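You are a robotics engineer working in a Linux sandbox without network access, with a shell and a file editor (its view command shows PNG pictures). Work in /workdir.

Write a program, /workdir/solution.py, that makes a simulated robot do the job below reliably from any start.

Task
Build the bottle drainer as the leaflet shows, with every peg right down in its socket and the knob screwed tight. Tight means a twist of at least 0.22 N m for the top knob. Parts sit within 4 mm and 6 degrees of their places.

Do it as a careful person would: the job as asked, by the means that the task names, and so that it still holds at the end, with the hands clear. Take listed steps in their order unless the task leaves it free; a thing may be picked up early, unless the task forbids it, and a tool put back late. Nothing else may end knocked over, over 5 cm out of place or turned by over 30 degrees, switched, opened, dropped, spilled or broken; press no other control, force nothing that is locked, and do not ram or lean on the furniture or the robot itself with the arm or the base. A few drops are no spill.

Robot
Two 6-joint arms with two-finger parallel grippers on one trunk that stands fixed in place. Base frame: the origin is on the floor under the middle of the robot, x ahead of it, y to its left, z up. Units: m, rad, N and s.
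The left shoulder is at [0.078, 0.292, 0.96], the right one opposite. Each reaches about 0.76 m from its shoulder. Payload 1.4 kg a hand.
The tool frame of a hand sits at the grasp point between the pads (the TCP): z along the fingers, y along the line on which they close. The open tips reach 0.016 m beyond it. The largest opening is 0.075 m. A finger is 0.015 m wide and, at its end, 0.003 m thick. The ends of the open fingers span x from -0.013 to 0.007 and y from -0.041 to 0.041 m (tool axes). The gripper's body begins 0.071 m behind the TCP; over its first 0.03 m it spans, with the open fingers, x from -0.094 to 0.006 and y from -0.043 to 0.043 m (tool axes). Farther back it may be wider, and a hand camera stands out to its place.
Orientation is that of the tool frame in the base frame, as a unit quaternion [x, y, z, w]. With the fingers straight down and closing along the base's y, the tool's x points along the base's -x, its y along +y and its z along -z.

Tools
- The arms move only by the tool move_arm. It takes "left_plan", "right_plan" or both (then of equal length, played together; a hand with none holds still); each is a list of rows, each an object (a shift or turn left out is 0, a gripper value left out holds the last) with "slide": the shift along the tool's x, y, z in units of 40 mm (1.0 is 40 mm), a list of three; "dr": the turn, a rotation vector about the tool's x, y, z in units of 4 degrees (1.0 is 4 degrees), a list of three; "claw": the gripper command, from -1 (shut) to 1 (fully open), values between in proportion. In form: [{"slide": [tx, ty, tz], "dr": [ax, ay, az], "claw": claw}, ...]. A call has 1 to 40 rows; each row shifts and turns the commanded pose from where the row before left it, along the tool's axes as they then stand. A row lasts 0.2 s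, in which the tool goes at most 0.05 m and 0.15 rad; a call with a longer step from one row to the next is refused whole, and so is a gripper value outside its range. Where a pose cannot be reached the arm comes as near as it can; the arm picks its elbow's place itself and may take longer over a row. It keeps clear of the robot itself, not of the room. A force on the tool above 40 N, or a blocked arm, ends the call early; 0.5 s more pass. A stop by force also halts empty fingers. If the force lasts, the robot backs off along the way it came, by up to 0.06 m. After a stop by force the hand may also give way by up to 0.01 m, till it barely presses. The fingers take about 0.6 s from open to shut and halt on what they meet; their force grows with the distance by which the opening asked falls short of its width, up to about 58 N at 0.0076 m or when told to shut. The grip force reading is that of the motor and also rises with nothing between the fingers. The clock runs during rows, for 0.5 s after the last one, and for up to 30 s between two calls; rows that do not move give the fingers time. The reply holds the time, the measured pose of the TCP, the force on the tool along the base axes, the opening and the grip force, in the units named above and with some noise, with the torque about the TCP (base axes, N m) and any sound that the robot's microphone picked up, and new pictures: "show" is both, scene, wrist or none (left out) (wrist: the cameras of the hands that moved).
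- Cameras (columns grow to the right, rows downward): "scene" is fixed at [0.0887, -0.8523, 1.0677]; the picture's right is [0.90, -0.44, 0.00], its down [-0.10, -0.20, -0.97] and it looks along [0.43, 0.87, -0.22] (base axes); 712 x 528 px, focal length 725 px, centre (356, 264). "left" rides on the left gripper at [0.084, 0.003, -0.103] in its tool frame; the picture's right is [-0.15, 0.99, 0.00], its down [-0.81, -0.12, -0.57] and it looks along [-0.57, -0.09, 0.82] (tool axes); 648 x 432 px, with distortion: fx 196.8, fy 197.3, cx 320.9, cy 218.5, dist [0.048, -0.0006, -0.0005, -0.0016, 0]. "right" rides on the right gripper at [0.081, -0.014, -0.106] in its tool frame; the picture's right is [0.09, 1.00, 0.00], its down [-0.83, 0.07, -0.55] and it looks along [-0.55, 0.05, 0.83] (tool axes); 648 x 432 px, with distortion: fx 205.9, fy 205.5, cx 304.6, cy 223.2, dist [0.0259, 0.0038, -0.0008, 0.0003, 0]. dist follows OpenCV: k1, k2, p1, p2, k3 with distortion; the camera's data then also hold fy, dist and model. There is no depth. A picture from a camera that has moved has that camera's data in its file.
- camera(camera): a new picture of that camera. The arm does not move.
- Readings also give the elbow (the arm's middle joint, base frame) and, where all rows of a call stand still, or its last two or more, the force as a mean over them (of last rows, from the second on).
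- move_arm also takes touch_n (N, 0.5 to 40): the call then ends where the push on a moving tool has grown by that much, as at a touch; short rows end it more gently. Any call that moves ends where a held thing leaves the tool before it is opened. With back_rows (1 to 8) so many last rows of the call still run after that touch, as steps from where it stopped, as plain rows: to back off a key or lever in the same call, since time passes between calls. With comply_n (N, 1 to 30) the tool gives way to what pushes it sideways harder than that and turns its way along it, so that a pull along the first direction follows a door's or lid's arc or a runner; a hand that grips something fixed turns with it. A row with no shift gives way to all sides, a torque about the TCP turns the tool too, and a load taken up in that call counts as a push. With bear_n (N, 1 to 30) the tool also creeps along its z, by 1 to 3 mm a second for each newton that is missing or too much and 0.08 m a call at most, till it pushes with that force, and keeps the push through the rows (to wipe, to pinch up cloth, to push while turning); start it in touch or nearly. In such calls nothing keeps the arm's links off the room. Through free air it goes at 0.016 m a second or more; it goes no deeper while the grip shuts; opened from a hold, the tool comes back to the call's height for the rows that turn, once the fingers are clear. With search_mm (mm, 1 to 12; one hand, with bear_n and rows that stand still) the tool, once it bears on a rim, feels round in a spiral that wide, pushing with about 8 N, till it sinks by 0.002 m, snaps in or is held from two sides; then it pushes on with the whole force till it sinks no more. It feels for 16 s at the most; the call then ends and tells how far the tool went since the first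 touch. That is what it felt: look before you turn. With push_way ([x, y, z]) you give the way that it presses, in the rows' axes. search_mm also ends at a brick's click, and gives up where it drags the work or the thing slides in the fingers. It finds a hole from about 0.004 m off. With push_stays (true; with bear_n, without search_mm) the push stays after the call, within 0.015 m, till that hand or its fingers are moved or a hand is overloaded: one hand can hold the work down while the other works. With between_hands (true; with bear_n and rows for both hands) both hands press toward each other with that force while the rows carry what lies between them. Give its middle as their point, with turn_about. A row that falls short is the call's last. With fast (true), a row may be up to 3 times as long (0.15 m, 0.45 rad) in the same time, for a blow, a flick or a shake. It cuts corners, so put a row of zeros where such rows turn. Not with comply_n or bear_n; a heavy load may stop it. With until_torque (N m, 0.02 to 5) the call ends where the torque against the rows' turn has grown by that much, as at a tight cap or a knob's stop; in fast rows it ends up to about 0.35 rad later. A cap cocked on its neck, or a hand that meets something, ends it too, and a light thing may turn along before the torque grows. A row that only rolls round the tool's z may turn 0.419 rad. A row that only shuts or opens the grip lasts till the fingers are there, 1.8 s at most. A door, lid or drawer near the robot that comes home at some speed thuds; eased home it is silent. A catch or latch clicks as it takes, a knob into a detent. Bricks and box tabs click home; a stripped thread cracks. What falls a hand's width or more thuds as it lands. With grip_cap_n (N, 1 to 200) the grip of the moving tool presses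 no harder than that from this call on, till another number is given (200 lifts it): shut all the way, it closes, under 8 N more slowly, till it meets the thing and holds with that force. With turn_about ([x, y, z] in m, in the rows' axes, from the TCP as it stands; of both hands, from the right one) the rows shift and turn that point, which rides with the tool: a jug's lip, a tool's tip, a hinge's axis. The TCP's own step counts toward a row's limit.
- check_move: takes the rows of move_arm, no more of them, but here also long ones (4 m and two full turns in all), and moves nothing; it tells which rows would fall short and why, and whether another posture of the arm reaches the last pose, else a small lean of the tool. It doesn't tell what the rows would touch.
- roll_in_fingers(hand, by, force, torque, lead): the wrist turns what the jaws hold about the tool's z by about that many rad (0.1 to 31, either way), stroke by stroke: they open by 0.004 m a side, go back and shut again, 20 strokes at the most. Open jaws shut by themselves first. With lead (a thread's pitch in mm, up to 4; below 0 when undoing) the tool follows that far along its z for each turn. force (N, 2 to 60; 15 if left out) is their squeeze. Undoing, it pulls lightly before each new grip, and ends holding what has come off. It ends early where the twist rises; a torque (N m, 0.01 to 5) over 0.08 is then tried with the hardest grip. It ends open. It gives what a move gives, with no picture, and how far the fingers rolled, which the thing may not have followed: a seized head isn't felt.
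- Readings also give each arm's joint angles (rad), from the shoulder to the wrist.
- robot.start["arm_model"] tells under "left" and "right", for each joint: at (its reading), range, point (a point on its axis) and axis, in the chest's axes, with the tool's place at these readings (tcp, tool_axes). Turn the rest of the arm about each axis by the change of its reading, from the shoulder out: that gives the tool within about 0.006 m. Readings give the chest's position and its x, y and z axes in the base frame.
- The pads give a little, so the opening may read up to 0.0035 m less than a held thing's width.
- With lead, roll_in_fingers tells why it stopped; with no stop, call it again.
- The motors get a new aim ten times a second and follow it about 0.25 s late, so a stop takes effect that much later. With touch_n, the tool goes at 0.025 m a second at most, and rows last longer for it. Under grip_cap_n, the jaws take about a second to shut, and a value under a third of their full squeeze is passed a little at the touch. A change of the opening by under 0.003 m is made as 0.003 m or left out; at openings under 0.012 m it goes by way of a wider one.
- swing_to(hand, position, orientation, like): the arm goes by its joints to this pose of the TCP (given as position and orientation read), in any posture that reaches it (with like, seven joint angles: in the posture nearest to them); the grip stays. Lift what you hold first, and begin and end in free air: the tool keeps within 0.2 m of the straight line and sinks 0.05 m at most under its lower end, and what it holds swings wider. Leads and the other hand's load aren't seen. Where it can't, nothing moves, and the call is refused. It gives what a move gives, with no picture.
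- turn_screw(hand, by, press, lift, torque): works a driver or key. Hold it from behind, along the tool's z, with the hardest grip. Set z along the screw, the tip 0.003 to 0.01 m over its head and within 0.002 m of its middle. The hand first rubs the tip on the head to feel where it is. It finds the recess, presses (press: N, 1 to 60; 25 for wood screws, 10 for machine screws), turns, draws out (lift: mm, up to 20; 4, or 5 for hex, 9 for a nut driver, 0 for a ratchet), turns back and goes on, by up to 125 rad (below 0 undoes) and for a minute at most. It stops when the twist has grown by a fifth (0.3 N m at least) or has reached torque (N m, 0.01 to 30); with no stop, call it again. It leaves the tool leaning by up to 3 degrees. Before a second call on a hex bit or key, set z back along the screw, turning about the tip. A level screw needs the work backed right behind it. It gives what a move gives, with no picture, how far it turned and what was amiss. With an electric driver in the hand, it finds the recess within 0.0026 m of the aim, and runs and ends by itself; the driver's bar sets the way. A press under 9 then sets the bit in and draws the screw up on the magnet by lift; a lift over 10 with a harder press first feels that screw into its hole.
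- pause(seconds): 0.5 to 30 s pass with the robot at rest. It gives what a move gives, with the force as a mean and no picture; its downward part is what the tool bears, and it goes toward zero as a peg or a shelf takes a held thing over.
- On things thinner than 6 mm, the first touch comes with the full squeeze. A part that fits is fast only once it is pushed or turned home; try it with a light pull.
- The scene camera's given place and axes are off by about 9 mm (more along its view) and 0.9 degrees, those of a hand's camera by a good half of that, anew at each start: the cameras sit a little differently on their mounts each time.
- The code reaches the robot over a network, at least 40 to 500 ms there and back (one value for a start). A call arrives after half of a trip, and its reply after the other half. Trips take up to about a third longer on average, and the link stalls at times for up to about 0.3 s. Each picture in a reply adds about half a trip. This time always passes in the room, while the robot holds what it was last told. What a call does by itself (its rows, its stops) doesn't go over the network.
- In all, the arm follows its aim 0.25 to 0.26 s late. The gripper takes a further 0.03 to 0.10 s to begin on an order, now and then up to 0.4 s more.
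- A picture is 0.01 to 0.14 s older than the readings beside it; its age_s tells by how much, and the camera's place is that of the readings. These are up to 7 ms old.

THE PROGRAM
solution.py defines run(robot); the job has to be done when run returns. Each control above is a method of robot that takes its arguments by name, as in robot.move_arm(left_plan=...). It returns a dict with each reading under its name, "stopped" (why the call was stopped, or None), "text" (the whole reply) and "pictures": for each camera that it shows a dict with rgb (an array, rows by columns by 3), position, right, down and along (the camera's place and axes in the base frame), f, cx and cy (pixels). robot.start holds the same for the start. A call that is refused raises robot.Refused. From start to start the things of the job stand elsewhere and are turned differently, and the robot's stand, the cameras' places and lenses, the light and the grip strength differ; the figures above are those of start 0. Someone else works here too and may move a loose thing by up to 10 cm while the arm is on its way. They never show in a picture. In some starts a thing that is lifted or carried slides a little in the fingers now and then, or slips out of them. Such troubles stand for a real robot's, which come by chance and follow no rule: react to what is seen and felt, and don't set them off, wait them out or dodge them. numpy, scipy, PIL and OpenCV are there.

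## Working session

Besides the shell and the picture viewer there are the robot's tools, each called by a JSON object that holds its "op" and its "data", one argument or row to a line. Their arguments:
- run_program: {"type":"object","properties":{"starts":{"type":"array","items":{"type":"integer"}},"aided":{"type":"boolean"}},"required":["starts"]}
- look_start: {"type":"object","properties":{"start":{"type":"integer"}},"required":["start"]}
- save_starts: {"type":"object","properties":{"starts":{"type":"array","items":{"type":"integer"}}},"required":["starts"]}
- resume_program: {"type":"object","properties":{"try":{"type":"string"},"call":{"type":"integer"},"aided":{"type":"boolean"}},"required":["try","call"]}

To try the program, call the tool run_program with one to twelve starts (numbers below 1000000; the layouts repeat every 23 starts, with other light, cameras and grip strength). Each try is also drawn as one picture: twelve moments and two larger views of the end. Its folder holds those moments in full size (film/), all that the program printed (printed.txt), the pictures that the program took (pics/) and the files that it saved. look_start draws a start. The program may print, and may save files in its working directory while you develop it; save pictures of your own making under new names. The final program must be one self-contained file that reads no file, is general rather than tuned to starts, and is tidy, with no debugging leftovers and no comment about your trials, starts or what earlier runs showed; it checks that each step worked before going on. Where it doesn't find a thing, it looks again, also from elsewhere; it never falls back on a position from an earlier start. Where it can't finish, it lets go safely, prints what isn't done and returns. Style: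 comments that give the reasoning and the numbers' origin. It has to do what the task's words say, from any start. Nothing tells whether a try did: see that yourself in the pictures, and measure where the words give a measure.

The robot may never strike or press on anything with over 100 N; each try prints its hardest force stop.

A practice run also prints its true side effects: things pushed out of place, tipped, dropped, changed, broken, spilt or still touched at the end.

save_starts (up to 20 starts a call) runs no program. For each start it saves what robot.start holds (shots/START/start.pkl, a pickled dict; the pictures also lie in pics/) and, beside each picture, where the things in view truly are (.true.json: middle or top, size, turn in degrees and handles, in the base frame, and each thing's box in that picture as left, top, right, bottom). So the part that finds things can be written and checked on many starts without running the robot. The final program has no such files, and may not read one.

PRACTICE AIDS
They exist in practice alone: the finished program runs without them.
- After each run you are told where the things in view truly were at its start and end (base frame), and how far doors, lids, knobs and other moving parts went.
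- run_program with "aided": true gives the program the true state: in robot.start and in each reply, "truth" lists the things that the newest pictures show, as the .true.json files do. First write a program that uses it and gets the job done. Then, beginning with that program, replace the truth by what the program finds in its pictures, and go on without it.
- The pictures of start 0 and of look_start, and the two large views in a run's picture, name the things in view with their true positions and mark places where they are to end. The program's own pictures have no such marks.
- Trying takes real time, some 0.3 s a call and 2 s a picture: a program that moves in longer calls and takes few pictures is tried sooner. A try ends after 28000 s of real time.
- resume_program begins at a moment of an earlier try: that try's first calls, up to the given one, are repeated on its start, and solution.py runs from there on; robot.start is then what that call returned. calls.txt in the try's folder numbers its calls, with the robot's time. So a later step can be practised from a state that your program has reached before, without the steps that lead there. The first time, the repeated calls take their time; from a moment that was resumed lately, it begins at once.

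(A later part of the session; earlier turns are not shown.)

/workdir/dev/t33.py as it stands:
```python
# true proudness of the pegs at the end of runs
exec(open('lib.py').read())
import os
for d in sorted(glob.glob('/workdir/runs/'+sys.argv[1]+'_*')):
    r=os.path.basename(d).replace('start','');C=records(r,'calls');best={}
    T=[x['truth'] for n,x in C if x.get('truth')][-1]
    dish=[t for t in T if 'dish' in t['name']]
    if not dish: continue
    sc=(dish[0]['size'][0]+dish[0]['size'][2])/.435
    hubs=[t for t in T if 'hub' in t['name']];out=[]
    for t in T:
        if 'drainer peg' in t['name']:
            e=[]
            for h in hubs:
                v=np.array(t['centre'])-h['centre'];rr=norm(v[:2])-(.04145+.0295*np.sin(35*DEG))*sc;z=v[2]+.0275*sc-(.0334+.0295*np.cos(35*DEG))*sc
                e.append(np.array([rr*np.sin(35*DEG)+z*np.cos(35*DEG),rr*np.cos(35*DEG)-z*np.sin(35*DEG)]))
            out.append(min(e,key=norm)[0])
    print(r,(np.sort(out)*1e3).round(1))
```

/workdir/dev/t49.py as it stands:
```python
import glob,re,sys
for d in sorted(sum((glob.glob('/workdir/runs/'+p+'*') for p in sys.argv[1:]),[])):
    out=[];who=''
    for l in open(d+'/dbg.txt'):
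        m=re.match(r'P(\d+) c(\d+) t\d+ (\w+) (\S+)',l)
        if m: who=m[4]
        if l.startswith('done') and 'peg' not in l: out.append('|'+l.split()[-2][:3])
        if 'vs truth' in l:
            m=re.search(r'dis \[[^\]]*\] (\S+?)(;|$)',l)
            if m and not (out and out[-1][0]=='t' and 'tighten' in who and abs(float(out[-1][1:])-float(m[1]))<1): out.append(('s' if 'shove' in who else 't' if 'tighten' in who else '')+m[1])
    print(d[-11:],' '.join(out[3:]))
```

{"op": "run_program", "data": {
  "starts": [104,67,41,12,109,113,71,55,47,115,117,120],
  "aided": true
}}

```text
start 104: the program ran to its end; ended at 1047 s after 429 calls; force stops 0; side effects: none; picture: runs/037_start104/film.png
truly, at the start (base frame, m): drip dish middle [0.584, -0.067, 0.836], turned -83.0 degrees; green hub middle [0.64, 0.221, 0.758], turned 178.0 degrees; red hub middle [0.71, -0.33, 0.758], turned 96.0 degrees; drainer peg middle [0.437, 0.236, 0.795], turned -169.0 degrees; drainer peg middle [0.489, 0.241, 0.795], turned 149.0 degrees; drainer peg middle [0.441, 0.19, 0.795], turned 142.0 degrees; drainer peg middle [0.493, 0.194, 0.795], turned -53.0 degrees; drainer peg middle [0.445, 0.143, 0.795], turned 79.0 degrees; drainer peg middle [0.498, 0.147, 0.795], turned 10.0 degrees; drainer peg middle [0.476, -0.282, 0.795], turned 145.0 degrees; drainer peg middle [0.527, -0.294, 0.795], turned 31.0 degrees; drainer peg middle [0.465, -0.328, 0.795], turned -72.0 degrees; drainer peg middle [0.516, -0.34, 0.795], turned 35.0 degrees; drainer peg middle [0.454, -0.373, 0.795], turned 96.0 degrees; drainer peg middle [0.505, -0.386, 0.795], turned -46.0 degrees; wooden spacer middle [0.616, -0.392, 0.758], turned 164.0 degrees
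truly, at the end (base frame, m): drip dish middle [0.544, -0.059, 0.836], turned -146.0 degrees; green hub middle [0.544, -0.059, 0.79], turned 100.0 degrees; red hub middle [0.71, -0.33, 0.758], turned 96.0 degrees; drainer peg middle [0.436, 0.237, 0.795], turned -169.0 degrees; drainer peg middle [0.532, 0.001, 0.821], turned 59.0 degrees; drainer peg middle [0.44, 0.19, 0.795], turned 142.0 degrees; drainer peg middle [0.59, -0.019, 0.821], turned -101.0 degrees; drainer peg middle [0.445, 0.143, 0.795], turned 80.0 degrees; drainer peg middle [0.486, -0.038, 0.821], turned -105.0 degrees; drainer peg middle [0.476, -0.282, 0.795], turned 144.0 degrees; drainer peg middle [0.453, -0.372, 0.795], turned -76.0 degrees; drainer peg middle [0.465, -0.328, 0.795], turned -72.0 degrees; drainer peg middle [0.516, -0.34, 0.795], turned 34.0 degrees; drainer peg middle [0.495, -0.312, 0.819], turned 132.0 degrees; drainer peg middle [0.499, -0.099, 0.822], turned -87.0 degrees; wooden spacer middle [0.616, -0.392, 0.758], turned 164.0 degrees
Trying to fit peg 5 in the green hub: the peg did not go in.
Trying to fit peg 5 in the green hub: the peg did not go in.
Trying to fit peg 5 in the green hub: the peg did not go in.
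Trying to fit peg 5 in the green hub: the peg did not go in.
Trying to fit peg 5 in the green hub: the peg did not go in.
Trying to fit peg 5 in the green hub: the peg did not go in.
Trying to fit peg 5 in the green hub: the peg couldn't be fitted as it sat in the fingers.
Trying to fit peg 5 in the green hub: the peg did not go in.
Trying to fit peg 5 in the green hub: the peg did not go in.
Trying to fit peg 5 in the green hub: the peg did not go in.
Trying to fit peg 5 in the green hub: the peg did not go in.
Trying to fit peg 5 in the green hub: the peg couldn't be fitted as it sat in the fingers.
Not done: fit peg 5 in the green hub; fit peg 6 in the green hub; look over the green hub; get every peg of the green hub right down; set the green hub straight; fit the spacer; fit the red hub; fit the knob; screw the knob tight; fit peg 1 in the red hub; fit peg 2 in the red hub; fit peg 3 in the red hub; fit peg 4 in the red hub; fit peg 5 in the red hub; fit peg 6 in the red hub; look over the red hub; get every peg of the red hub right down

start 67: the program ran to its end; ended at 1715 s after 771 calls; force stops 0; side effects: none; picture: runs/037_start67/film.png
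truly, at the start (base frame, m): drip dish middle [0.632, -0.088, 0.813], turned -174.0 degrees; green hub middle [0.58, 0.162, 0.743], turned -147.0 degrees; red hub middle [0.691, -0.268, 0.743], turned 170.0 degrees; drainer peg middle [0.436, 0.263, 0.776], turned 135.0 degrees; drainer peg middle [0.482, 0.252, 0.776], turned -35.0 degrees; drainer peg middle [0.427, 0.221, 0.776], turned -84.0 degrees; drainer peg middle [0.473, 0.211, 0.776], turned -97.0 degrees; drainer peg middle [0.417, 0.18, 0.776], turned 89.0 degrees; drainer peg middle [0.463, 0.169, 0.776], turned -171.0 degrees; drainer peg middle [0.458, -0.204, 0.776], turned -88.0 degrees; drainer peg middle [0.504, -0.213, 0.776], turned 31.0 degrees; drainer peg middle [0.449, -0.246, 0.776], turned -57.0 degrees; drainer peg middle [0.496, -0.255, 0.776], turned 45.0 degrees; drainer peg middle [0.441, -0.287, 0.776], turned 132.0 degrees; drainer peg middle [0.487, -0.297, 0.776], turned -57.0 degrees; wooden spacer middle [0.484, -0.11, 0.743], turned -102.0 degrees
truly, at the end (base frame, m): drip dish middle [0.613, -0.064, 0.813], turned 56.0 degrees; green hub middle [0.613, -0.064, 0.772], turned 54.0 degrees; red hub middle [0.613, -0.064, 0.875], turned -124.0 degrees; drainer peg middle [0.609, -0.121, 0.903], turned -63.0 degrees; drainer peg middle [0.562, -0.089, 0.903], turned -58.0 degrees; drainer peg middle [0.659, -0.096, 0.903], turned 58.0 degrees; drainer peg middle [0.566, -0.033, 0.903], turned 67.0 degrees; drainer peg middle [0.668, -0.07, 0.8], turned -59.0 degrees; drainer peg middle [0.617, -0.008, 0.903], turned -39.0 degrees; drainer peg middle [0.645, -0.019, 0.8], turned 105.0 degrees; drainer peg middle [0.59, -0.014, 0.8], turned -170.0 degrees; drainer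 peg middle [0.58, -0.109, 0.8], turned -49.0 degrees; drainer peg middle [0.635, -0.114, 0.8], turned 46.0 degrees; drainer peg middle [0.558, -0.059, 0.8], turned 65.0 degrees; drainer peg middle [0.662, -0.041, 0.904], turned 127.0 degrees; wooden spacer middle [0.613, -0.063, 0.823], turned -25.0 degrees
The drainer is built.

start 41: the program ran to its end; ended at 1437 s after 692 calls; force stops 0; side effects: none; picture: runs/037_start41/film.png
truly, at the start (base frame, m): drip dish middle [0.543, -0.049, 0.817], turned -97.0 degrees; green hub middle [0.611, 0.169, 0.745], turned -11.0 degrees; red hub middle [0.753, -0.235, 0.745], turned 117.0 degrees; drainer peg middle [0.412, 0.195, 0.779], turned -10.0 degrees; drainer peg middle [0.46, 0.197, 0.779], turned -147.0 degrees; drainer peg middle [0.414, 0.151, 0.779], turned 75.0 degrees; drainer peg middle [0.462, 0.154, 0.779], turned -129.0 degrees; drainer peg middle [0.417, 0.108, 0.779], turned 157.0 degrees; drainer peg middle [0.465, 0.111, 0.779], turned -62.0 degrees; drainer peg middle [0.451, -0.197, 0.779], turned -170.0 degrees; drainer peg middle [0.494, -0.219, 0.779], turned -121.0 degrees; drainer peg middle [0.432, -0.236, 0.779], turned 80.0 degrees; drainer peg middle [0.474, -0.258, 0.779], turned 172.0 degrees; drainer peg middle [0.412, -0.274, 0.779], turned -149.0 degrees; drainer peg middle [0.455, -0.296, 0.779], turned 88.0 degrees; wooden spacer middle [0.627, -0.407, 0.745], turned 102.0 degrees
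truly, at the end (base frame, m): drip dish middle [0.478, -0.023, 0.817], turned -119.0 degrees; green hub middle [0.477, -0.023, 0.774], turned -61.0 degrees; red hub middle [0.478, -0.024, 0.88], turned -180.0 degrees; drainer peg middle [0.505, -0.073, 0.803], turned -58.0 degrees; drainer peg middle [0.527, -0.052, 0.908], turned 95.0 degrees; drainer peg middle [0.421, -0.023, 0.803], turned 73.0 degrees; drainer peg middle [0.527, 0.006, 0.908], turned 179.0 degrees; drainer peg middle [0.45, 0.026, 0.803], turned 177.0 degrees; drainer peg middle [0.506, 0.025, 0.803], turned -36.0 degrees; drainer peg middle [0.449, -0.072, 0.803], turned 116.0 degrees; drainer peg middle [0.534, -0.024, 0.803], turned -97.0 degrees; drainer peg middle [0.428, 0.004, 0.909], turned -30.0 degrees; drainer peg middle [0.478, -0.08, 0.909], turned -172.0 degrees; drainer peg middle [0.477, 0.032, 0.909], turned -171.0 degrees; drainer peg middle [0.429, -0.052, 0.909], turned -25.0 degrees; wooden spacer middle [0.477, -0.023, 0.827], turned -158.0 degrees
Trying to fit the spacer: the fingers did not get hold of the spacer.
The drainer is built.

start 12: the program ran to its end; ended at 1424 s after 759 calls; force stops 0; side effects: none; picture: runs/037_start12/film.png
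truly, at the start (base frame, m): drip dish middle [0.584, -0.067, 0.836], turned -83.0 degrees; green hub middle [0.64, 0.221, 0.758], turned 178.0 degrees; red hub middle [0.71, -0.33, 0.758], turned 96.0 degrees; drainer peg middle [0.437, 0.236, 0.795], turned -169.0 degrees; drainer peg middle [0.489, 0.241, 0.795], turned 149.0 degrees; drainer peg middle [0.441, 0.189, 0.795], turned 142.0 degrees; drainer peg middle [0.494, 0.194, 0.795], turned -53.0 degrees; drainer peg middle [0.445, 0.142, 0.795], turned 79.0 degrees; drainer peg middle [0.498, 0.147, 0.795], turned 10.0 degrees; drainer peg middle [0.476, -0.282, 0.795], turned 145.0 degrees; drainer peg middle [0.527, -0.294, 0.795], turned 31.0 degrees; drainer peg middle [0.465, -0.328, 0.795], turned -72.0 degrees; drainer peg middle [0.516, -0.34, 0.795], turned 35.0 degrees; drainer peg middle [0.454, -0.373, 0.795], turned 96.0 degrees; drainer peg middle [0.505, -0.386, 0.795], turned -46.0 degrees; wooden spacer middle [0.616, -0.392, 0.758], turned 164.0 degrees
truly, at the end (base frame, m): drip dish middle [0.495, -0.031, 0.836], turned -19.0 degrees; green hub middle [0.495, -0.032, 0.79], turned -139.0 degrees; red hub middle [0.495, -0.032, 0.905], turned -80.0 degrees; drainer peg middle [0.449, -0.072, 0.821], turned -132.0 degrees; drainer peg middle [0.474, -0.091, 0.936], turned -42.0 degrees; drainer peg middle [0.437, -0.012, 0.821], turned -146.0 degrees; drainer peg middle [0.433, -0.043, 0.936], turned -89.0 degrees; drainer peg middle [0.507, -0.092, 0.821], turned 102.0 degrees; drainer peg middle [0.536, -0.079, 0.936], turned -136.0 degrees; drainer peg middle [0.483, 0.029, 0.821], turned -34.0 degrees; drainer peg middle [0.456, 0.015, 0.937], turned -127.0 degrees; drainer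 peg middle [0.541, 0.009, 0.821], turned 105.0 degrees; drainer peg middle [0.516, 0.026, 0.937], turned -124.0 degrees; drainer peg middle [0.554, -0.051, 0.821], turned 171.0 degrees; drainer peg middle [0.556, -0.021, 0.937], turned 170.0 degrees; wooden spacer middle [0.494, -0.031, 0.847], turned -37.0 degrees
The drainer is built.

start 109: the program ran to its end; ended at 1812 s after 717 calls; force stops 0; side effects: none; picture: runs/037_start109/film.png
truly, at the start (base frame, m): drip dish middle [0.527, -0.103, 0.83], turned -41.0 degrees; green hub middle [0.418, -0.515, 0.755], turned -23.0 degrees; red hub middle [0.611, 0.199, 0.755], turned -103.0 degrees; drainer peg middle [0.438, 0.235, 0.791], turned 122.0 degrees; drainer peg middle [0.488, 0.231, 0.791], turned 49.0 degrees; drainer peg middle [0.434, 0.189, 0.791], turned 81.0 degrees; drainer peg middle [0.485, 0.185, 0.791], turned 35.0 degrees; drainer peg middle [0.431, 0.144, 0.791], turned -137.0 degrees; drainer peg middle [0.481, 0.14, 0.791], turned -141.0 degrees; drainer peg middle [0.41, -0.297, 0.791], turned 42.0 degrees; drainer peg middle [0.461, -0.301, 0.791], turned -22.0 degrees; drainer peg middle [0.407, -0.343, 0.791], turned 22.0 degrees; drainer peg middle [0.458, -0.346, 0.791], turned -115.0 degrees; drainer peg middle [0.404, -0.389, 0.791], turned 86.0 degrees; drainer peg middle [0.455, -0.392, 0.791], turned 141.0 degrees; wooden spacer middle [0.556, -0.283, 0.755], turned 78.0 degrees
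truly, at the end (base frame, m): drip dish middle [0.526, -0.103, 0.83], turned 17.0 degrees; green hub middle [0.526, -0.103, 0.785], turned 137.0 degrees; red hub middle [0.526, -0.102, 0.897], turned 77.0 degrees; drainer peg middle [0.544, -0.161, 0.927], turned 59.0 degrees; drainer peg middle [0.469, -0.121, 0.816], turned 90.0 degrees; drainer peg middle [0.484, -0.146, 0.927], turned 42.0 degrees; drainer peg middle [0.482, -0.063, 0.816], turned 78.0 degrees; drainer peg middle [0.586, -0.116, 0.927], turned 153.0 degrees; drainer peg middle [0.568, -0.058, 0.927], turned 69.0 degrees; drainer peg middle [0.468, -0.089, 0.928], turned -63.0 degrees; drainer peg middle [0.539, -0.045, 0.816], turned 140.0 degrees; drainer peg middle [0.509, -0.046, 0.928], turned -97.0 degrees; drainer peg middle [0.583, -0.086, 0.816], turned 43.0 degrees; drainer peg middle [0.569, -0.144, 0.816], turned -147.0 degrees; drainer peg middle [0.513, -0.161, 0.816], turned -146.0 degrees; wooden spacer middle [0.525, -0.102, 0.841], turned -103.0 degrees
Trying to fit peg 6 in the red hub: the peg may have slid in the fingers.
The drainer is built.

start 113: the program ran to its end; ended at 1502 s after 758 calls; force stops 0; side effects: none; picture: runs/037_start113/film.png
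truly, at the start (base frame, m): drip dish middle [0.632, -0.088, 0.813], turned -174.0 degrees; green hub middle [0.58, 0.162, 0.743], turned -147.0 degrees; red hub middle [0.691, -0.268, 0.743], turned 170.0 degrees; drainer peg middle [0.436, 0.263, 0.776], turned 135.0 degrees; drainer peg middle [0.482, 0.252, 0.776], turned -35.0 degrees; drainer peg middle [0.427, 0.221, 0.776], turned -84.0 degrees; drainer peg middle [0.473, 0.211, 0.776], turned -97.0 degrees; drainer peg middle [0.417, 0.18, 0.776], turned 89.0 degrees; drainer peg middle [0.463, 0.169, 0.776], turned -171.0 degrees; drainer peg middle [0.458, -0.204, 0.776], turned -88.0 degrees; drainer peg middle [0.504, -0.213, 0.776], turned 31.0 degrees; drainer peg middle [0.449, -0.246, 0.776], turned -57.0 degrees; drainer peg middle [0.496, -0.255, 0.776], turned 45.0 degrees; drainer peg middle [0.441, -0.287, 0.776], turned 132.0 degrees; drainer peg middle [0.487, -0.297, 0.776], turned -57.0 degrees; wooden spacer middle [0.484, -0.11, 0.743], turned -102.0 degrees
truly, at the end (base frame, m): drip dish middle [0.585, -0.063, 0.813], turned 64.0 degrees; green hub middle [0.585, -0.063, 0.772], turned 62.0 degrees; red hub middle [0.585, -0.063, 0.875], turned -116.0 degrees; drainer peg middle [0.538, -0.094, 0.903], turned 112.0 degrees; drainer peg middle [0.635, -0.088, 0.903], turned 114.0 degrees; drainer peg middle [0.534, -0.038, 0.903], turned 139.0 degrees; drainer peg middle [0.588, -0.119, 0.903], turned 71.0 degrees; drainer peg middle [0.64, -0.061, 0.8], turned -53.0 degrees; drainer peg middle [0.581, -0.007, 0.903], turned -32.0 degrees; drainer peg middle [0.611, -0.014, 0.8], turned 112.0 degrees; drainer peg middle [0.555, -0.016, 0.8], turned -163.0 degrees; drainer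 peg middle [0.614, -0.109, 0.8], turned -60.0 degrees; drainer peg middle [0.558, -0.111, 0.8], turned 38.0 degrees; drainer peg middle [0.63, -0.032, 0.904], turned -36.0 degrees; drainer peg middle [0.529, -0.064, 0.8], turned -119.0 degrees; wooden spacer middle [0.585, -0.062, 0.823], turned -26.0 degrees
The drainer is built.

start 71: the program ran to its end; ended at 1577 s after 716 calls; force stops 0; side effects: none; picture: runs/037_start71/film.png
truly, at the start (base frame, m): drip dish middle [0.556, 0.007, 0.829], turned -116.0 degrees; green hub middle [0.638, -0.206, 0.749], turned 43.0 degrees; red hub middle [0.648, 0.182, 0.749], turned -68.0 degrees; drainer peg middle [0.433, 0.295, 0.787], turned -148.0 degrees; drainer peg middle [0.487, 0.294, 0.787], turned 114.0 degrees; drainer peg middle [0.432, 0.247, 0.787], turned -175.0 degrees; drainer peg middle [0.486, 0.246, 0.787], turned 117.0 degrees; drainer peg middle [0.431, 0.198, 0.787], turned 33.0 degrees; drainer peg middle [0.485, 0.197, 0.787], turned 51.0 degrees; drainer peg middle [0.456, -0.17, 0.787], turned 16.0 degrees; drainer peg middle [0.506, -0.19, 0.787], turned -23.0 degrees; drainer peg middle [0.438, -0.215, 0.787], turned -133.0 degrees; drainer peg middle [0.489, -0.235, 0.787], turned 2.0 degrees; drainer peg middle [0.421, -0.26, 0.787], turned 99.0 degrees; drainer peg middle [0.471, -0.28, 0.787], turned 19.0 degrees; wooden spacer middle [0.723, -0.314, 0.749], turned 106.0 degrees
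truly, at the end (base frame, m): drip dish middle [0.548, 0.009, 0.829], turned 69.0 degrees; green hub middle [0.549, 0.009, 0.781], turned -170.0 degrees; red hub middle [0.548, 0.009, 0.9], turned -171.0 degrees; drainer peg middle [0.538, 0.073, 0.931], turned 113.0 degrees; drainer peg middle [0.589, -0.04, 0.813], turned -57.0 degrees; drainer peg middle [0.608, -0.015, 0.931], turned 65.0 degrees; drainer peg middle [0.527, -0.051, 0.813], turned -60.0 degrees; drainer peg middle [0.508, 0.057, 0.814], turned -174.0 degrees; drainer peg middle [0.598, 0.05, 0.931], turned -48.0 degrees; drainer peg middle [0.611, 0.019, 0.814], turned -159.0 degrees; drainer peg middle [0.571, 0.068, 0.814], turned 146.0 degrees; drainer peg middle [0.499, -0.031, 0.932], turned -152.0 degrees; drainer peg middle [0.489, 0.032, 0.932], turned -66.0 degrees; drainer peg middle [0.558, -0.054, 0.932], turned 118.0 degrees; drainer peg middle [0.486, -0.002, 0.814], turned -44.0 degrees; wooden spacer middle [0.548, 0.01, 0.84], turned 59.0 degrees
The drainer is built.

start 55: the program ran to its end; ended at 1324 s after 696 calls; force stops 0; side effects: none; picture: runs/037_start55/film.png
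truly, at the start (base frame, m): drip dish middle [0.525, -0.076, 0.826], turned 67.0 degrees; green hub middle [0.65, 0.177, 0.756], turned -29.0 degrees; red hub middle [0.644, -0.296, 0.756], turned -112.0 degrees; drainer peg middle [0.504, 0.236, 0.789], turned 115.0 degrees; drainer peg middle [0.544, 0.212, 0.789], turned -21.0 degrees; drainer peg middle [0.482, 0.199, 0.789], turned 166.0 degrees; drainer peg middle [0.523, 0.175, 0.789], turned -3.0 degrees; drainer peg middle [0.461, 0.163, 0.789], turned -104.0 degrees; drainer peg middle [0.501, 0.139, 0.789], turned -3.0 degrees; drainer peg middle [0.405, -0.245, 0.789], turned 162.0 degrees; drainer peg middle [0.452, -0.238, 0.789], turned -76.0 degrees; drainer peg middle [0.411, -0.287, 0.789], turned 161.0 degrees; drainer peg middle [0.458, -0.28, 0.789], turned 107.0 degrees; drainer peg middle [0.417, -0.329, 0.789], turned -110.0 degrees; drainer peg middle [0.464, -0.322, 0.789], turned 164.0 degrees; wooden spacer middle [0.542, -0.246, 0.756], turned 128.0 degrees
truly, at the end (base frame, m): drip dish middle [0.507, -0.039, 0.826], turned 62.0 degrees; green hub middle [0.507, -0.039, 0.784], turned 1.0 degrees; red hub middle [0.507, -0.039, 0.888], turned -59.0 degrees; drainer peg middle [0.452, -0.04, 0.812], turned 15.0 degrees; drainer peg middle [0.507, 0.018, 0.915], turned -164.0 degrees; drainer peg middle [0.556, -0.01, 0.915], turned 38.0 degrees; drainer peg middle [0.557, -0.066, 0.915], turned -116.0 degrees; drainer peg middle [0.534, 0.009, 0.812], turned -170.0 degrees; drainer peg middle [0.479, 0.008, 0.812], turned -9.0 degrees; drainer peg middle [0.481, -0.087, 0.812], turned 154.0 degrees; drainer peg middle [0.459, -0.012, 0.916], turned 176.0 degrees; drainer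 peg middle [0.536, -0.086, 0.812], turned 176.0 degrees; drainer peg middle [0.509, -0.094, 0.916], turned 116.0 degrees; drainer peg middle [0.563, -0.038, 0.812], turned -49.0 degrees; drainer peg middle [0.46, -0.067, 0.916], turned -93.0 degrees; wooden spacer middle [0.507, -0.039, 0.836], turned -108.0 degrees
The drainer is built.

start 47: the program ran to its end; ended at 1026 s after 393 calls; force stops 0; side effects: none; picture: runs/037_start47/film.png
truly, at the start (base frame, m): drip dish middle [0.518, -0.08, 0.823], turned -175.0 degrees; green hub middle [0.738, -0.171, 0.747], turned 77.0 degrees; red hub middle [0.708, 0.171, 0.747], turned 151.0 degrees; drainer peg middle [0.5, 0.217, 0.783], turned 154.0 degrees; drainer peg middle [0.551, 0.21, 0.783], turned -76.0 degrees; drainer peg middle [0.493, 0.172, 0.783], turned 173.0 degrees; drainer peg middle [0.544, 0.164, 0.783], turned 94.0 degrees; drainer peg middle [0.486, 0.126, 0.783], turned -8.0 degrees; drainer peg middle [0.537, 0.118, 0.783], turned 92.0 degrees; drainer peg middle [0.505, -0.33, 0.783], turned 147.0 degrees; drainer peg middle [0.491, -0.374, 0.783], turned 162.0 degrees; drainer peg middle [0.54, -0.39, 0.783], turned -81.0 degrees; drainer peg middle [0.477, -0.419, 0.783], turned 17.0 degrees; drainer peg middle [0.526, -0.434, 0.783], turned -61.0 degrees; wooden spacer middle [0.695, 0.285, 0.747], turned -108.0 degrees; top knob middle [0.6, -0.415, 0.736], turned -110.0 degrees
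truly, at the end (base frame, m): drip dish middle [0.509, -0.079, 0.823], turned 87.0 degrees; green hub middle [0.509, -0.079, 0.778], turned -28.0 degrees; red hub middle [0.708, 0.171, 0.747], turned 151.0 degrees; drainer peg middle [0.563, -0.108, 0.809], turned 46.0 degrees; drainer peg middle [0.55, 0.21, 0.783], turned -76.0 degrees; drainer peg middle [0.492, 0.172, 0.783], turned 173.0 degrees; drainer peg middle [0.543, 0.164, 0.783], turned 94.0 degrees; drainer peg middle [0.458, -0.11, 0.809], turned -146.0 degrees; drainer peg middle [0.537, 0.118, 0.783], turned 92.0 degrees; drainer peg middle [0.561, -0.047, 0.809], turned 123.0 degrees; drainer peg middle [0.553, -0.346, 0.783], turned -144.0 degrees; drainer peg middle [0.456, -0.05, 0.809], turned 74.0 degrees; drainer peg middle [0.539, -0.39, 0.783], turned -81.0 degrees; drainer peg middle [0.508, -0.019, 0.809], turned -34.0 degrees; drainer peg middle [0.495, -0.163, 0.815], turned 31.0 degrees; wooden spacer middle [0.695, 0.285, 0.747], turned -108.0 degrees
Trying to fit the green hub: the right arm stopped short (stopped in row 6 (right hand): the held thing left the tool; the commanded pose is now the measured one).
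Trying to fit peg 6 in the green hub: the peg is not in its seat.
Trying to fit peg 6 in the green hub: the peg is not where it was.
Trying to fit peg 6 in the green hub: the peg is not where it was.
Trying to fit peg 6 in the green hub: the peg is not where it was.
Trying to fit peg 6 in the green hub: the peg is not where it was.
Trying to fit peg 6 in the green hub: the peg is not where it was.
Trying to fit peg 6 in the green hub: the peg is not where it was.
Trying to fit peg 6 in the green hub: the peg is not where it was.
Trying to fit peg 6 in the green hub: the peg is not where it was.
Trying to fit peg 6 in the green hub: the peg is not where it was.
Trying to fit peg 6 in the green hub: the peg is not where it was.
Trying to fit peg 6 in the green hub: the peg is not where it was.
Not done: fit peg 6 in the green hub; look over the green hub; get every peg of the green hub right down; set the green hub straight; fit the spacer; fit the red hub; fit the knob; screw the knob tight; fit peg 1 in the red hub; fit peg 2 in the red hub; fit peg 3 in the red hub; fit peg 4 in the red hub; fit peg 5 in the red hub; fit peg 6 in the red hub; look over the red hub; get every peg of the red hub right down

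start 115: the program ran to its end; ended at 1838 s after 780 calls; force stops 0; side effects: none; picture: runs/037_start115/film.png
truly, at the start (base frame, m): drip dish middle [0.528, 0.068, 0.821], turned 103.0 degrees; green hub middle [0.663, 0.302, 0.745], turned 139.0 degrees; red hub middle [0.385, -0.205, 0.745], turned -156.0 degrees; drainer peg middle [0.457, 0.347, 0.781], turned 25.0 degrees; drainer peg middle [0.505, 0.364, 0.781], turned 122.0 degrees; drainer peg middle [0.472, 0.304, 0.781], turned -92.0 degrees; drainer peg middle [0.521, 0.321, 0.781], turned 155.0 degrees; drainer peg middle [0.488, 0.26, 0.781], turned -114.0 degrees; drainer peg middle [0.536, 0.277, 0.781], turned 56.0 degrees; drainer peg middle [0.503, -0.199, 0.781], turned 107.0 degrees; drainer peg middle [0.553, -0.21, 0.781], turned 155.0 degrees; drainer peg middle [0.494, -0.244, 0.781], turned -107.0 degrees; drainer peg middle [0.544, -0.255, 0.781], turned 65.0 degrees; drainer peg middle [0.484, -0.289, 0.781], turned 137.0 degrees; drainer peg middle [0.534, -0.3, 0.781], turned 88.0 degrees; wooden spacer middle [0.733, -0.239, 0.745], turned 170.0 degrees
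truly, at the end (base frame, m): drip dish middle [0.521, 0.067, 0.821], turned -141.0 degrees; green hub middle [0.522, 0.067, 0.776], turned 159.0 degrees; red hub middle [0.522, 0.067, 0.889], turned 99.0 degrees; drainer peg middle [0.531, 0.008, 0.807], turned 104.0 degrees; drainer peg middle [0.56, 0.02, 0.919], turned -36.0 degrees; drainer peg middle [0.578, 0.045, 0.807], turned -30.0 degrees; drainer peg middle [0.544, 0.124, 0.919], turned -36.0 degrees; drainer peg middle [0.475, 0.029, 0.807], turned -23.0 degrees; drainer peg middle [0.582, 0.076, 0.919], turned -72.0 degrees; drainer peg middle [0.466, 0.088, 0.807], turned -5.0 degrees; drainer peg middle [0.5, 0.011, 0.92], turned 161.0 degrees; drainer peg middle [0.513, 0.126, 0.807], turned 131.0 degrees; drainer peg middle [0.462, 0.058, 0.92], turned 28.0 degrees; drainer peg middle [0.569, 0.105, 0.807], turned -78.0 degrees; drainer peg middle [0.484, 0.114, 0.92], turned -56.0 degrees; wooden spacer middle [0.522, 0.068, 0.832], turned 45.0 degrees
Trying to fit the knob: the knob has not caught the thread.
The drainer is built.

start 117: the program ran to its end; ended at 1608 s after 750 calls; force stops 0; side effects: none; picture: runs/037_start117/film.png
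truly, at the start (base frame, m): drip dish middle [0.556, 0.007, 0.829], turned -116.0 degrees; green hub middle [0.638, -0.206, 0.749], turned 43.0 degrees; red hub middle [0.648, 0.182, 0.749], turned -68.0 degrees; drainer peg middle [0.433, 0.295, 0.787], turned -148.0 degrees; drainer peg middle [0.487, 0.294, 0.787], turned 114.0 degrees; drainer peg middle [0.432, 0.247, 0.787], turned -175.0 degrees; drainer peg middle [0.486, 0.246, 0.787], turned 117.0 degrees; drainer peg middle [0.431, 0.198, 0.787], turned 33.0 degrees; drainer peg middle [0.485, 0.197, 0.787], turned 51.0 degrees; drainer peg middle [0.456, -0.17, 0.787], turned 16.0 degrees; drainer peg middle [0.506, -0.19, 0.787], turned -23.0 degrees; drainer peg middle [0.438, -0.215, 0.787], turned -133.0 degrees; drainer peg middle [0.489, -0.235, 0.787], turned 2.0 degrees; drainer peg middle [0.421, -0.26, 0.787], turned 99.0 degrees; drainer peg middle [0.471, -0.28, 0.787], turned 19.0 degrees; wooden spacer middle [0.723, -0.314, 0.749], turned 106.0 degrees
truly, at the end (base frame, m): drip dish middle [0.515, 0.036, 0.829], turned -26.0 degrees; green hub middle [0.514, 0.035, 0.781], turned 94.0 degrees; red hub middle [0.515, 0.035, 0.9], turned 93.0 degrees; drainer peg middle [0.457, 0.063, 0.813], turned -73.0 degrees; drainer peg middle [0.462, 0.0, 0.814], turned -169.0 degrees; drainer peg middle [0.579, 0.039, 0.931], turned -37.0 degrees; drainer peg middle [0.55, -0.018, 0.932], turned -70.0 degrees; drainer peg middle [0.567, 0.071, 0.814], turned 89.0 degrees; drainer peg middle [0.485, -0.022, 0.931], turned 58.0 degrees; drainer peg middle [0.519, -0.028, 0.814], turned 104.0 degrees; drainer peg middle [0.571, 0.008, 0.814], turned 51.0 degrees; drainer peg middle [0.452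, 0.032, 0.932], turned 143.0 degrees; drainer peg middle [0.543, 0.092, 0.932], turned -144.0 degrees; drainer peg middle [0.481, 0.089, 0.932], turned -56.0 degrees; drainer peg middle [0.509, 0.098, 0.813], turned -152.0 degrees; wooden spacer middle [0.515, 0.035, 0.84], turned -40.0 degrees
The drainer is built.

start 120: the program ran to its end; ended at 1863 s after 729 calls; force stops 0; side effects: none; picture: runs/037_start120/film.png
truly, at the start (base frame, m): drip dish middle [0.501, -0.036, 0.817], turned -97.0 degrees; green hub middle [0.661, -0.255, 0.742], turned 87.0 degrees; red hub middle [0.614, 0.155, 0.742], turned 56.0 degrees; drainer peg middle [0.383, 0.245, 0.778], turned -1.0 degrees; drainer peg middle [0.434, 0.254, 0.778], turned -85.0 degrees; drainer peg middle [0.392, 0.2, 0.778], turned 34.0 degrees; drainer peg middle [0.442, 0.209, 0.778], turned 74.0 degrees; drainer peg middle [0.4, 0.154, 0.778], turned 109.0 degrees; drainer peg middle [0.45, 0.163, 0.778], turned 148.0 degrees; drainer peg middle [0.374, -0.274, 0.778], turned 54.0 degrees; drainer peg middle [0.425, -0.281, 0.778], turned 173.0 degrees; drainer peg middle [0.367, -0.319, 0.778], turned 156.0 degrees; drainer peg middle [0.418, -0.327, 0.778], turned -56.0 degrees; drainer peg middle [0.361, -0.364, 0.778], turned 86.0 degrees; drainer peg middle [0.411, -0.372, 0.778], turned 155.0 degrees; wooden spacer middle [0.468, 0.112, 0.742], turned -105.0 degrees
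truly, at the end (base frame, m): drip dish middle [0.491, -0.081, 0.817], turned -156.0 degrees; green hub middle [0.491, -0.081, 0.773], turned 83.0 degrees; red hub middle [0.491, -0.081, 0.885], turned 84.0 degrees; drainer peg middle [0.454, -0.13, 0.915], turned 77.0 degrees; drainer peg middle [0.43, -0.075, 0.915], turned -125.0 degrees; drainer peg middle [0.539, -0.116, 0.803], turned 9.0 degrees; drainer peg middle [0.465, -0.025, 0.915], turned -89.0 degrees; drainer peg middle [0.546, -0.057, 0.803], turned 96.0 degrees; drainer peg middle [0.516, -0.136, 0.915], turned -89.0 degrees; drainer peg middle [0.483, -0.14, 0.803], turned 51.0 degrees; drainer peg middle [0.498, -0.021, 0.803], turned 175.0 degrees; drainer peg middle [0.436, -0.104, 0.803], turned -108.0 degrees; drainer peg middle [0.55, -0.087, 0.916], turned -117.0 degrees; drainer peg middle [0.443, -0.045, 0.803], turned 142.0 degrees; wooden spacer middle [0.491, -0.081, 0.829], turned -99.0 degrees; top knob middle [0.491, -0.081, 0.93], turned 139.0 degrees
Trying to fit the knob: the knob may have slid in the fingers.
The drainer is built.
```

```bash
cd /workdir/dev; export OMP_NUM_THREADS=1; python t48.py 037; python t49.py 037; grep -E "TROUBLE|askew" ../runs/037*/dbg.txt | cut -c9-170; python t33.py 037
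```

```text
37_start104 {'green hub': 6}
   g 0->-7 c213 ('42', 'watch<enter<fill', 'fit peg 4 in the green hub 413.4')
   g -7->2 c230 ('45', 'watch<enter<fill', 'fit peg 4 in the green hub 413.4')
   g 2->7 c232 ('46', 'watch<enter<fill', 'fit peg 4 in the green hub 413.4')
   g 7->-4 c339 ('71', 'watch<enter<fill', 'fit peg 4 in the green hub 413.4')
   g -4->-7 c341 ('72', 'watch<enter<fill', 'fit peg 4 in the green hub 413.4')
   g -7->1 c358 ('75', 'watch<enter<fill', 'fit peg 4 in the green hub 413.4')
   g 1->6 c360 ('76', 'watch<enter<fill', 'fit peg 4 in the green hub 413.4')
37_start109 {'green hub': 1, 'red hub': 0}
   g -1->1 c271 ('55', 'release<fill<persist', 'fit peg 5 in the green hub 645.9')
37_start113 {'green hub': -3, 'red hub': 0}
   g 1->-1 c152 ('28', 'let_go<shove<plan', 'fit peg 3 in the green hub 269.7')
   g -1->-3 c242 ('46', 'let_go<shove<plan', 'fit peg 5 in the green hub 449.1')
37_start115 {'green hub': 0, 'red hub': 0}
37_start117 {'green hub': 1, 'red hub': -1}
037_start12 {'green hub': 0, 'red hub': 0}
   g 0->-3 c149 ('28', 'release<fill<persist', 'fit peg 2 in the green hub 242.2')
   g -3->-6 c180 ('34', 'release<fill<persist', 'fit peg 3 in the green hub 289.2')
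   g -6->0 c278 ('55', 'pinch<centre<<lambda>', 'get every peg of the green hub righ')
37_start120 {'green hub': -1, 'red hub': 0}
037_start41 {'green hub': -1, 'red hub': 0}
   g 0->-4 c229 ('43', 'let_go<shove<plan', 'fit peg 5 in the green hub 431.6')
   g -4->-1 c274 ('55', 'pinch<centre<<lambda>', 'get every peg of the green hub righ')
037_start47 {'green hub': 5}
   g 0->5 c265 ('50', 'release<fill<persist', 'fit peg 5 in the green hub 491.4')
037_start55 {'green hub': 0, 'red hub': 0}
   g 0->2 c141 ('25', 'release<fill<persist', 'fit peg 2 in the green hub 233.2')
   g 2->-1 c201 ('37', 'release<fill<persist', 'fit peg 4 in the green hub 331.5')
   g -1->-3 c218 ('40', 'let_go<shove<plan', 'fit peg 5 in the green hub 380.4')
   g -3->0 c259 ('51', 'pinch<centre<<lambda>', 'get every peg of the green hub righ')
037_start67 {'green hub': -2, 'red hub': -1}
   g 0->-2 c154 ('28', 'let_go<shove<plan', 'fit peg 3 in the green hub 314.3')
   g -2->-4 c201 ('37', 'let_go<shove<plan', 'fit peg 4 in the green hub 425.5')
   g -4->-6 c248 ('46', 'let_go<shove<plan', 'fit peg 5 in the green hub 530.1')
   g -6->-2 c291 ('57', 'pinch<centre<<lambda>', 'get every peg of the green hub righ')
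037_start71 {'green hub': 1, 'red hub': 0}
   g 0->-2 c172 ('31', 'release<fill<persist', 'fit peg 3 in the green hub 338.4')
   g -2->1 c258 ('46', 'release<fill<persist', 'fit peg 5 in the green hub 465.4')
37_start104 s-0.7 -0.6 |hub 0.0 -0.1 -0.0 -0.2 s-1.3 -23.7 23.0 |hel |awa
37_start109 -0.3 |hub -0.4 0.1 -0.1 -0.1 s-0.6 0.2 0.1 |hub -0.0 |str -0.1 |spa 0.0 |hub 0.2 |kno 0.2 0.2 t0.4 t-1.3 |tig -2.3 -2.7 -2.6 -2.5 s-1.0 -1.3 -1.5 |hub |hel |awa
37_start113 -0.1 |hub 0.0 -0.3 -0.1 s-1.2 -1.6 s-1.3 -1.1 s-1.2 -0.8 |hub -0.5 |str -0.1 |spa 0.1 |hub s-0.2 0.1 |kno 0.1 0.1 t0.2 t1.9 |tig 0.9 0.9 1.0 1.0 s-0.3 -0.3 s0.3 0.1 |hub |hel |awa
37_start115 -0.7 |hub 0.5 -0.5 -0.3 -0.3 s-0.7 -0.0 0.3 |hub 0.3 |str 0.3 |spa 0.2 |hub 0.2 |kno 0.2 0.2 t0.2 t-1.7 |tig -1.9 -2.1 -1.9 -1.8 s-1.0 -1.0 s1.1 1.2 |hub |hel |awa
37_start117 0.5 |hub -0.4 0.2 0.3 0.4 0.4 s-1.1 -0.9 |hub -0.9 |str -0.7 |spa -0.9 |hub s-0.5 -0.6 |kno -0.6 -0.6 t-0.6 |tig -0.5 -0.5 -0.4 -0.2 s0.9 1.1 s1.1 0.9 |hub |hel |awa
037_start12 s-0.7 -0.3 |hub 0.0 -0.2 -0.0 -0.1 s-0.8 0.7 0.5 |hub 0.4 0.3 |str 0.2 |spa 0.1 |hub s0.3 0.1 |kno 0.1 0.1 t0.1 t-0.9 |tig -0.9 -0.8 -1.0 -1.3 -1.3 s-1.6 s-2.4 -2.3 |hub |hel |awa
37_start120 -0.8 |hub -0.7 -0.5 -0.3 -0.3 s0.4 0.3 0.1 |hub 0.3 |str s-0.0 -0.3 |spa -0.3 |hub -0.2 |kno -0.2 -0.2 t-0.1 |tig 0.2 0.2 0.4 0.7 s0.1 -0.1 s2.0 2.4 |hub |hel |awa
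037_start41 s0.4 0.5 |hub 0.5 0.3 0.2 -0.1 -0.0 s-1.3 -0.1 |hub 0.1 0.4 |str 0.3 |spa 0.3 |hub 0.3 |kno 0.3 0.3 t0.3 t-1.5 t-2.9 |tig -2.9 -2.9 -3.2 -2.9 -2.9 s-0.8 -0.5 |hub |hel |awa
037_start47 -0.2 |hub -0.5 -0.4 -0.0 0.1 -0.2 s-16.9 -16.9 |hel |awa
037_start55 0.9 |hub 0.5 0.6 0.4 0.4 0.5 s-0.1 0.3 |hub 0.3 0.2 |str 0.5 |spa 0.6 |hub s0.4 0.3 |kno 0.3 0.3 t0.6 t2.5 t3.5 |tig 3.5 3.7 3.8 3.8 s2.6 2.6 2.6 |hub |hel |awa
037_start67 0.2 |hub 0.4 0.3 0.4 s0.4 -0.7 s-1.3 -1.8 s-1.8 -1.3 |hub -1.1 -0.9 |str -0.7 |spa -0.9 |hub s-0.3 -0.2 |kno -0.2 -0.2 t-0.1 t1.1 |tig 0.1 0.2 0.3 0.4 s3.1 3.1 s-1.7 s-1.8 -2.4 |hub |hel |awa
037_start71 1.0 |hub 0.5 0.8 -0.2 -0.1 0.2 s-1.1 -0.1 |hub -0.2 |str -0.1 |spa -0.4 |hub -0.2 |kno -0.2 -0.2 t-0.2 t-2.2 |tig -1.7 -1.4 -1.3 -1.0 s-0.9 -0.7 -0.5 |hub |hel |awa
037_start104/dbg.txt:TROUBLE fit peg 5 in the green hub the peg did not go in P 42 c 222 enter<fill<persist
037_start104/dbg.txt:TROUBLE fit peg 5 in the green hub the peg did not go in P 46 c 241 enter<fill<persist
037_start104/dbg.txt:TROUBLE fit peg 5 in the green hub the peg did not go in P 50 c 260 enter<fill<persist
037_start104/dbg.txt:TROUBLE fit peg 5 in the green hub the peg did not go in P 54 c 279 enter<fill<persist
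037_start104/dbg.txt:TROUBLE fit peg 5 in the green hub the peg did not go in P 58 c 296 enter<set_down<fill<persist
037_start104/dbg.txt:TROUBLE fit peg 5 in the green hub the peg did not go in P 62 c 313 enter<set_down<fill<persist
037_start104/dbg.txt:TROUBLE fit peg 5 in the green hub the peg couldn't be fitted as it sat in the fingers P 67 c 330 fill<persist
037_start104/dbg.txt:TROUBLE fit peg 5 in the green hub the peg did not go in P 72 c 350 enter<fill<persist
037_start104/dbg.txt:TROUBLE fit peg 5 in the green hub the peg did not go in P 76 c 369 enter<fill<persist
037_start104/dbg.txt:TROUBLE fit peg 5 in the green hub the peg did not go in P 80 c 388 enter<fill<persist
037_start104/dbg.txt:TROUBLE fit peg 5 in the green hub the peg did not go in P 84 c 407 enter<fill<persist
037_start104/dbg.txt:TROUBLE fit peg 5 in the green hub the peg couldn't be fitted as it sat in the fingers P 89 c 428 fill<persist
037_start109/dbg.txt:   askew green hub 0.8
037_start109/dbg.txt:   askew green hub 0.7
037_start109/dbg.txt:   askew red hub 0.1
037_start109/dbg.txt:TROUBLE fit peg 6 in the red hub the peg may have slid in the fingers P 156 c 674 watch<enter<fill<persist
037_start113/dbg.txt:   askew green hub -1.7
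037_start113/dbg.txt:   askew green hub -2.4
037_start113/dbg.txt:   askew red hub -0.6
037_start115/dbg.txt:   askew green hub 0.2
037_start115/dbg.txt:TROUBLE fit the knob the knob has not caught the thread P 71 c 341 start_knob<fill<<lambda><persist
037_start115/dbg.txt:   askew green hub 0.3
037_start115/dbg.txt:   askew red hub -0.1
037_start117/dbg.txt:   askew green hub 0.6
037_start117/dbg.txt:   askew green hub 0.6
037_start117/dbg.txt:   askew red hub -0.3
037_start12/dbg.txt:   askew green hub -7.5
037_start12/dbg.txt:   askew green hub -0.2
037_start12/dbg.txt:   askew green hub 0.4
037_start12/dbg.txt:   askew red hub -0.3
037_start120/dbg.txt:   askew green hub -1.1
037_start120/dbg.txt:TROUBLE fit the knob the knob may have slid in the fingers P 68 c 328 watch<lift<fetch<fill<<lambda><persist
037_start120/dbg.txt:   askew green hub -1.4
037_start120/dbg.txt:   askew red hub -0.3
037_start41/dbg.txt:   askew green hub -3.8
037_start41/dbg.txt:   askew green hub -1.7
037_start41/dbg.txt:TROUBLE fit the spacer the fingers did not get hold of the spacer P 61 c 291 close_in<grasp<take<fetch<fill<<lambda><persist
037_start41/dbg.txt:   askew green hub -1.3
037_start41/dbg.txt:   askew red hub -0.5
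037_start47/dbg.txt:TROUBLE fit the green hub the right arm stopped short (stopped in row 6 (right hand): the held thing left the tool; the commanded pose is now 
037_start47/dbg.txt:TROUBLE fit peg 6 in the green hub the peg is not in its seat P 54 c 277 settle<fill<persist
037_start47/dbg.txt:TROUBLE fit peg 6 in the green hub the peg is not where it was P 59 c 288 confirm<grasp<take<fetch<fill<persist
037_start47/dbg.txt:TROUBLE fit peg 6 in the green hub the peg is not where it was P 64 c 298 confirm<grasp<take<fetch<fill<persist
037_start47/dbg.txt:TROUBLE fit peg 6 in the green hub the peg is not where it was P 69 c 308 confirm<grasp<take<fetch<fill<persist
037_start47/dbg.txt:TROUBLE fit peg 6 in the green hub the peg is not where it was P 75 c 320 confirm<grasp<take<fetch<fill<persist
037_start47/dbg.txt:TROUBLE fit peg 6 in the green hub the peg is not where it was P 81 c 332 confirm<grasp<take<fetch<fill<persist
037_start47/dbg.txt:TROUBLE fit peg 6 in the green hub the peg is not where it was P 86 c 342 confirm<grasp<take<fetch<fill<persist
037_start47/dbg.txt:TROUBLE fit peg 6 in the green hub the peg is not where it was P 91 c 352 confirm<grasp<take<fetch<fill<persist
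037_start47/dbg.txt:TROUBLE fit peg 6 in the green hub the peg is not where it was P 96 c 362 confirm<grasp<take<fetch<fill<persist
037_start47/dbg.txt:TROUBLE fit peg 6 in the green hub the peg is not where it was P 101 c 372 confirm<grasp<take<fetch<fill<persist
037_start47/dbg.txt:TROUBLE fit peg 6 in the green hub the peg is not where it was P 106 c 382 confirm<grasp<take<fetch<fill<persist
037_start47/dbg.txt:TROUBLE fit peg 6 in the green hub the peg is not where it was P 111 c 392 confirm<grasp<take<fetch<fill<persist
037_start55/dbg.txt:   askew green hub -2.8
037_start55/dbg.txt:   askew green hub -0.9
037_start55/dbg.txt:   askew green hub -1.1
037_start55/dbg.txt:   askew red hub -0.9
037_start67/dbg.txt:   askew green hub -3.9
037_start67/dbg.txt:   askew green hub -1.4
037_start67/dbg.txt:   askew green hub -1.7
037_start67/dbg.txt:   askew red hub -0.0
037_start71/dbg.txt:   askew green hub 0.7
037_start71/dbg.txt:   askew green hub 1.1
037_start71/dbg.txt:   askew red hub -0.2
037_104 [ -0.6  -0.4  -0.2  -0.1  72.2  76.9  80.8  98.  109.9 112.8 118.8 123.9]
037_109 [-0.1  0.4  0.4  0.4  0.4  0.4  0.4  0.5  0.5  0.6  0.9  0.9]
037_113 [-0.8 -0.4 -0.4 -0.1  0.   0.1  0.2  0.2  0.2  0.2  0.3  0.6]
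037_115 [-0.3 -0.2  0.   0.   0.   0.1  0.3  0.3  0.5  0.5  0.5  0.6]
037_117 [-0.5 -0.3 -0.3 -0.2 -0.  -0.  -0.   0.2  0.3  0.6  0.6  1.1]
037_12 [-0.6 -0.4 -0.3 -0.2  0.   0.1  0.3  0.3  0.4  0.6  0.7  0.9]
037_120 [-0.7 -0.6 -0.5 -0.3 -0.3 -0.1 -0.1  0.1  0.2  0.4  0.5  0.7]
037_41 [-0.5  0.   0.   0.   0.   0.1  0.1  0.3  0.3  0.6  0.8  0.8]
037_47 [ -0.2  -0.    0.2   0.6   0.7  19.3  63.   64.4  72.3  93.5  99.5 123.5]
037_55 [-0.5 -0.5 -0.5 -0.3 -0.3 -0.2 -0.2 -0.2 -0.1  0.   0.   0.3]
037_67 [-0.6 -0.4 -0.3 -0.3 -0.2 -0.1  0.   0.2  0.2  0.3  0.6  0.8]
037_71 [-0.2 -0.2 -0.2 -0.2 -0.1 -0.1  0.2  0.2  0.4  0.5  0.6  1.1]
```

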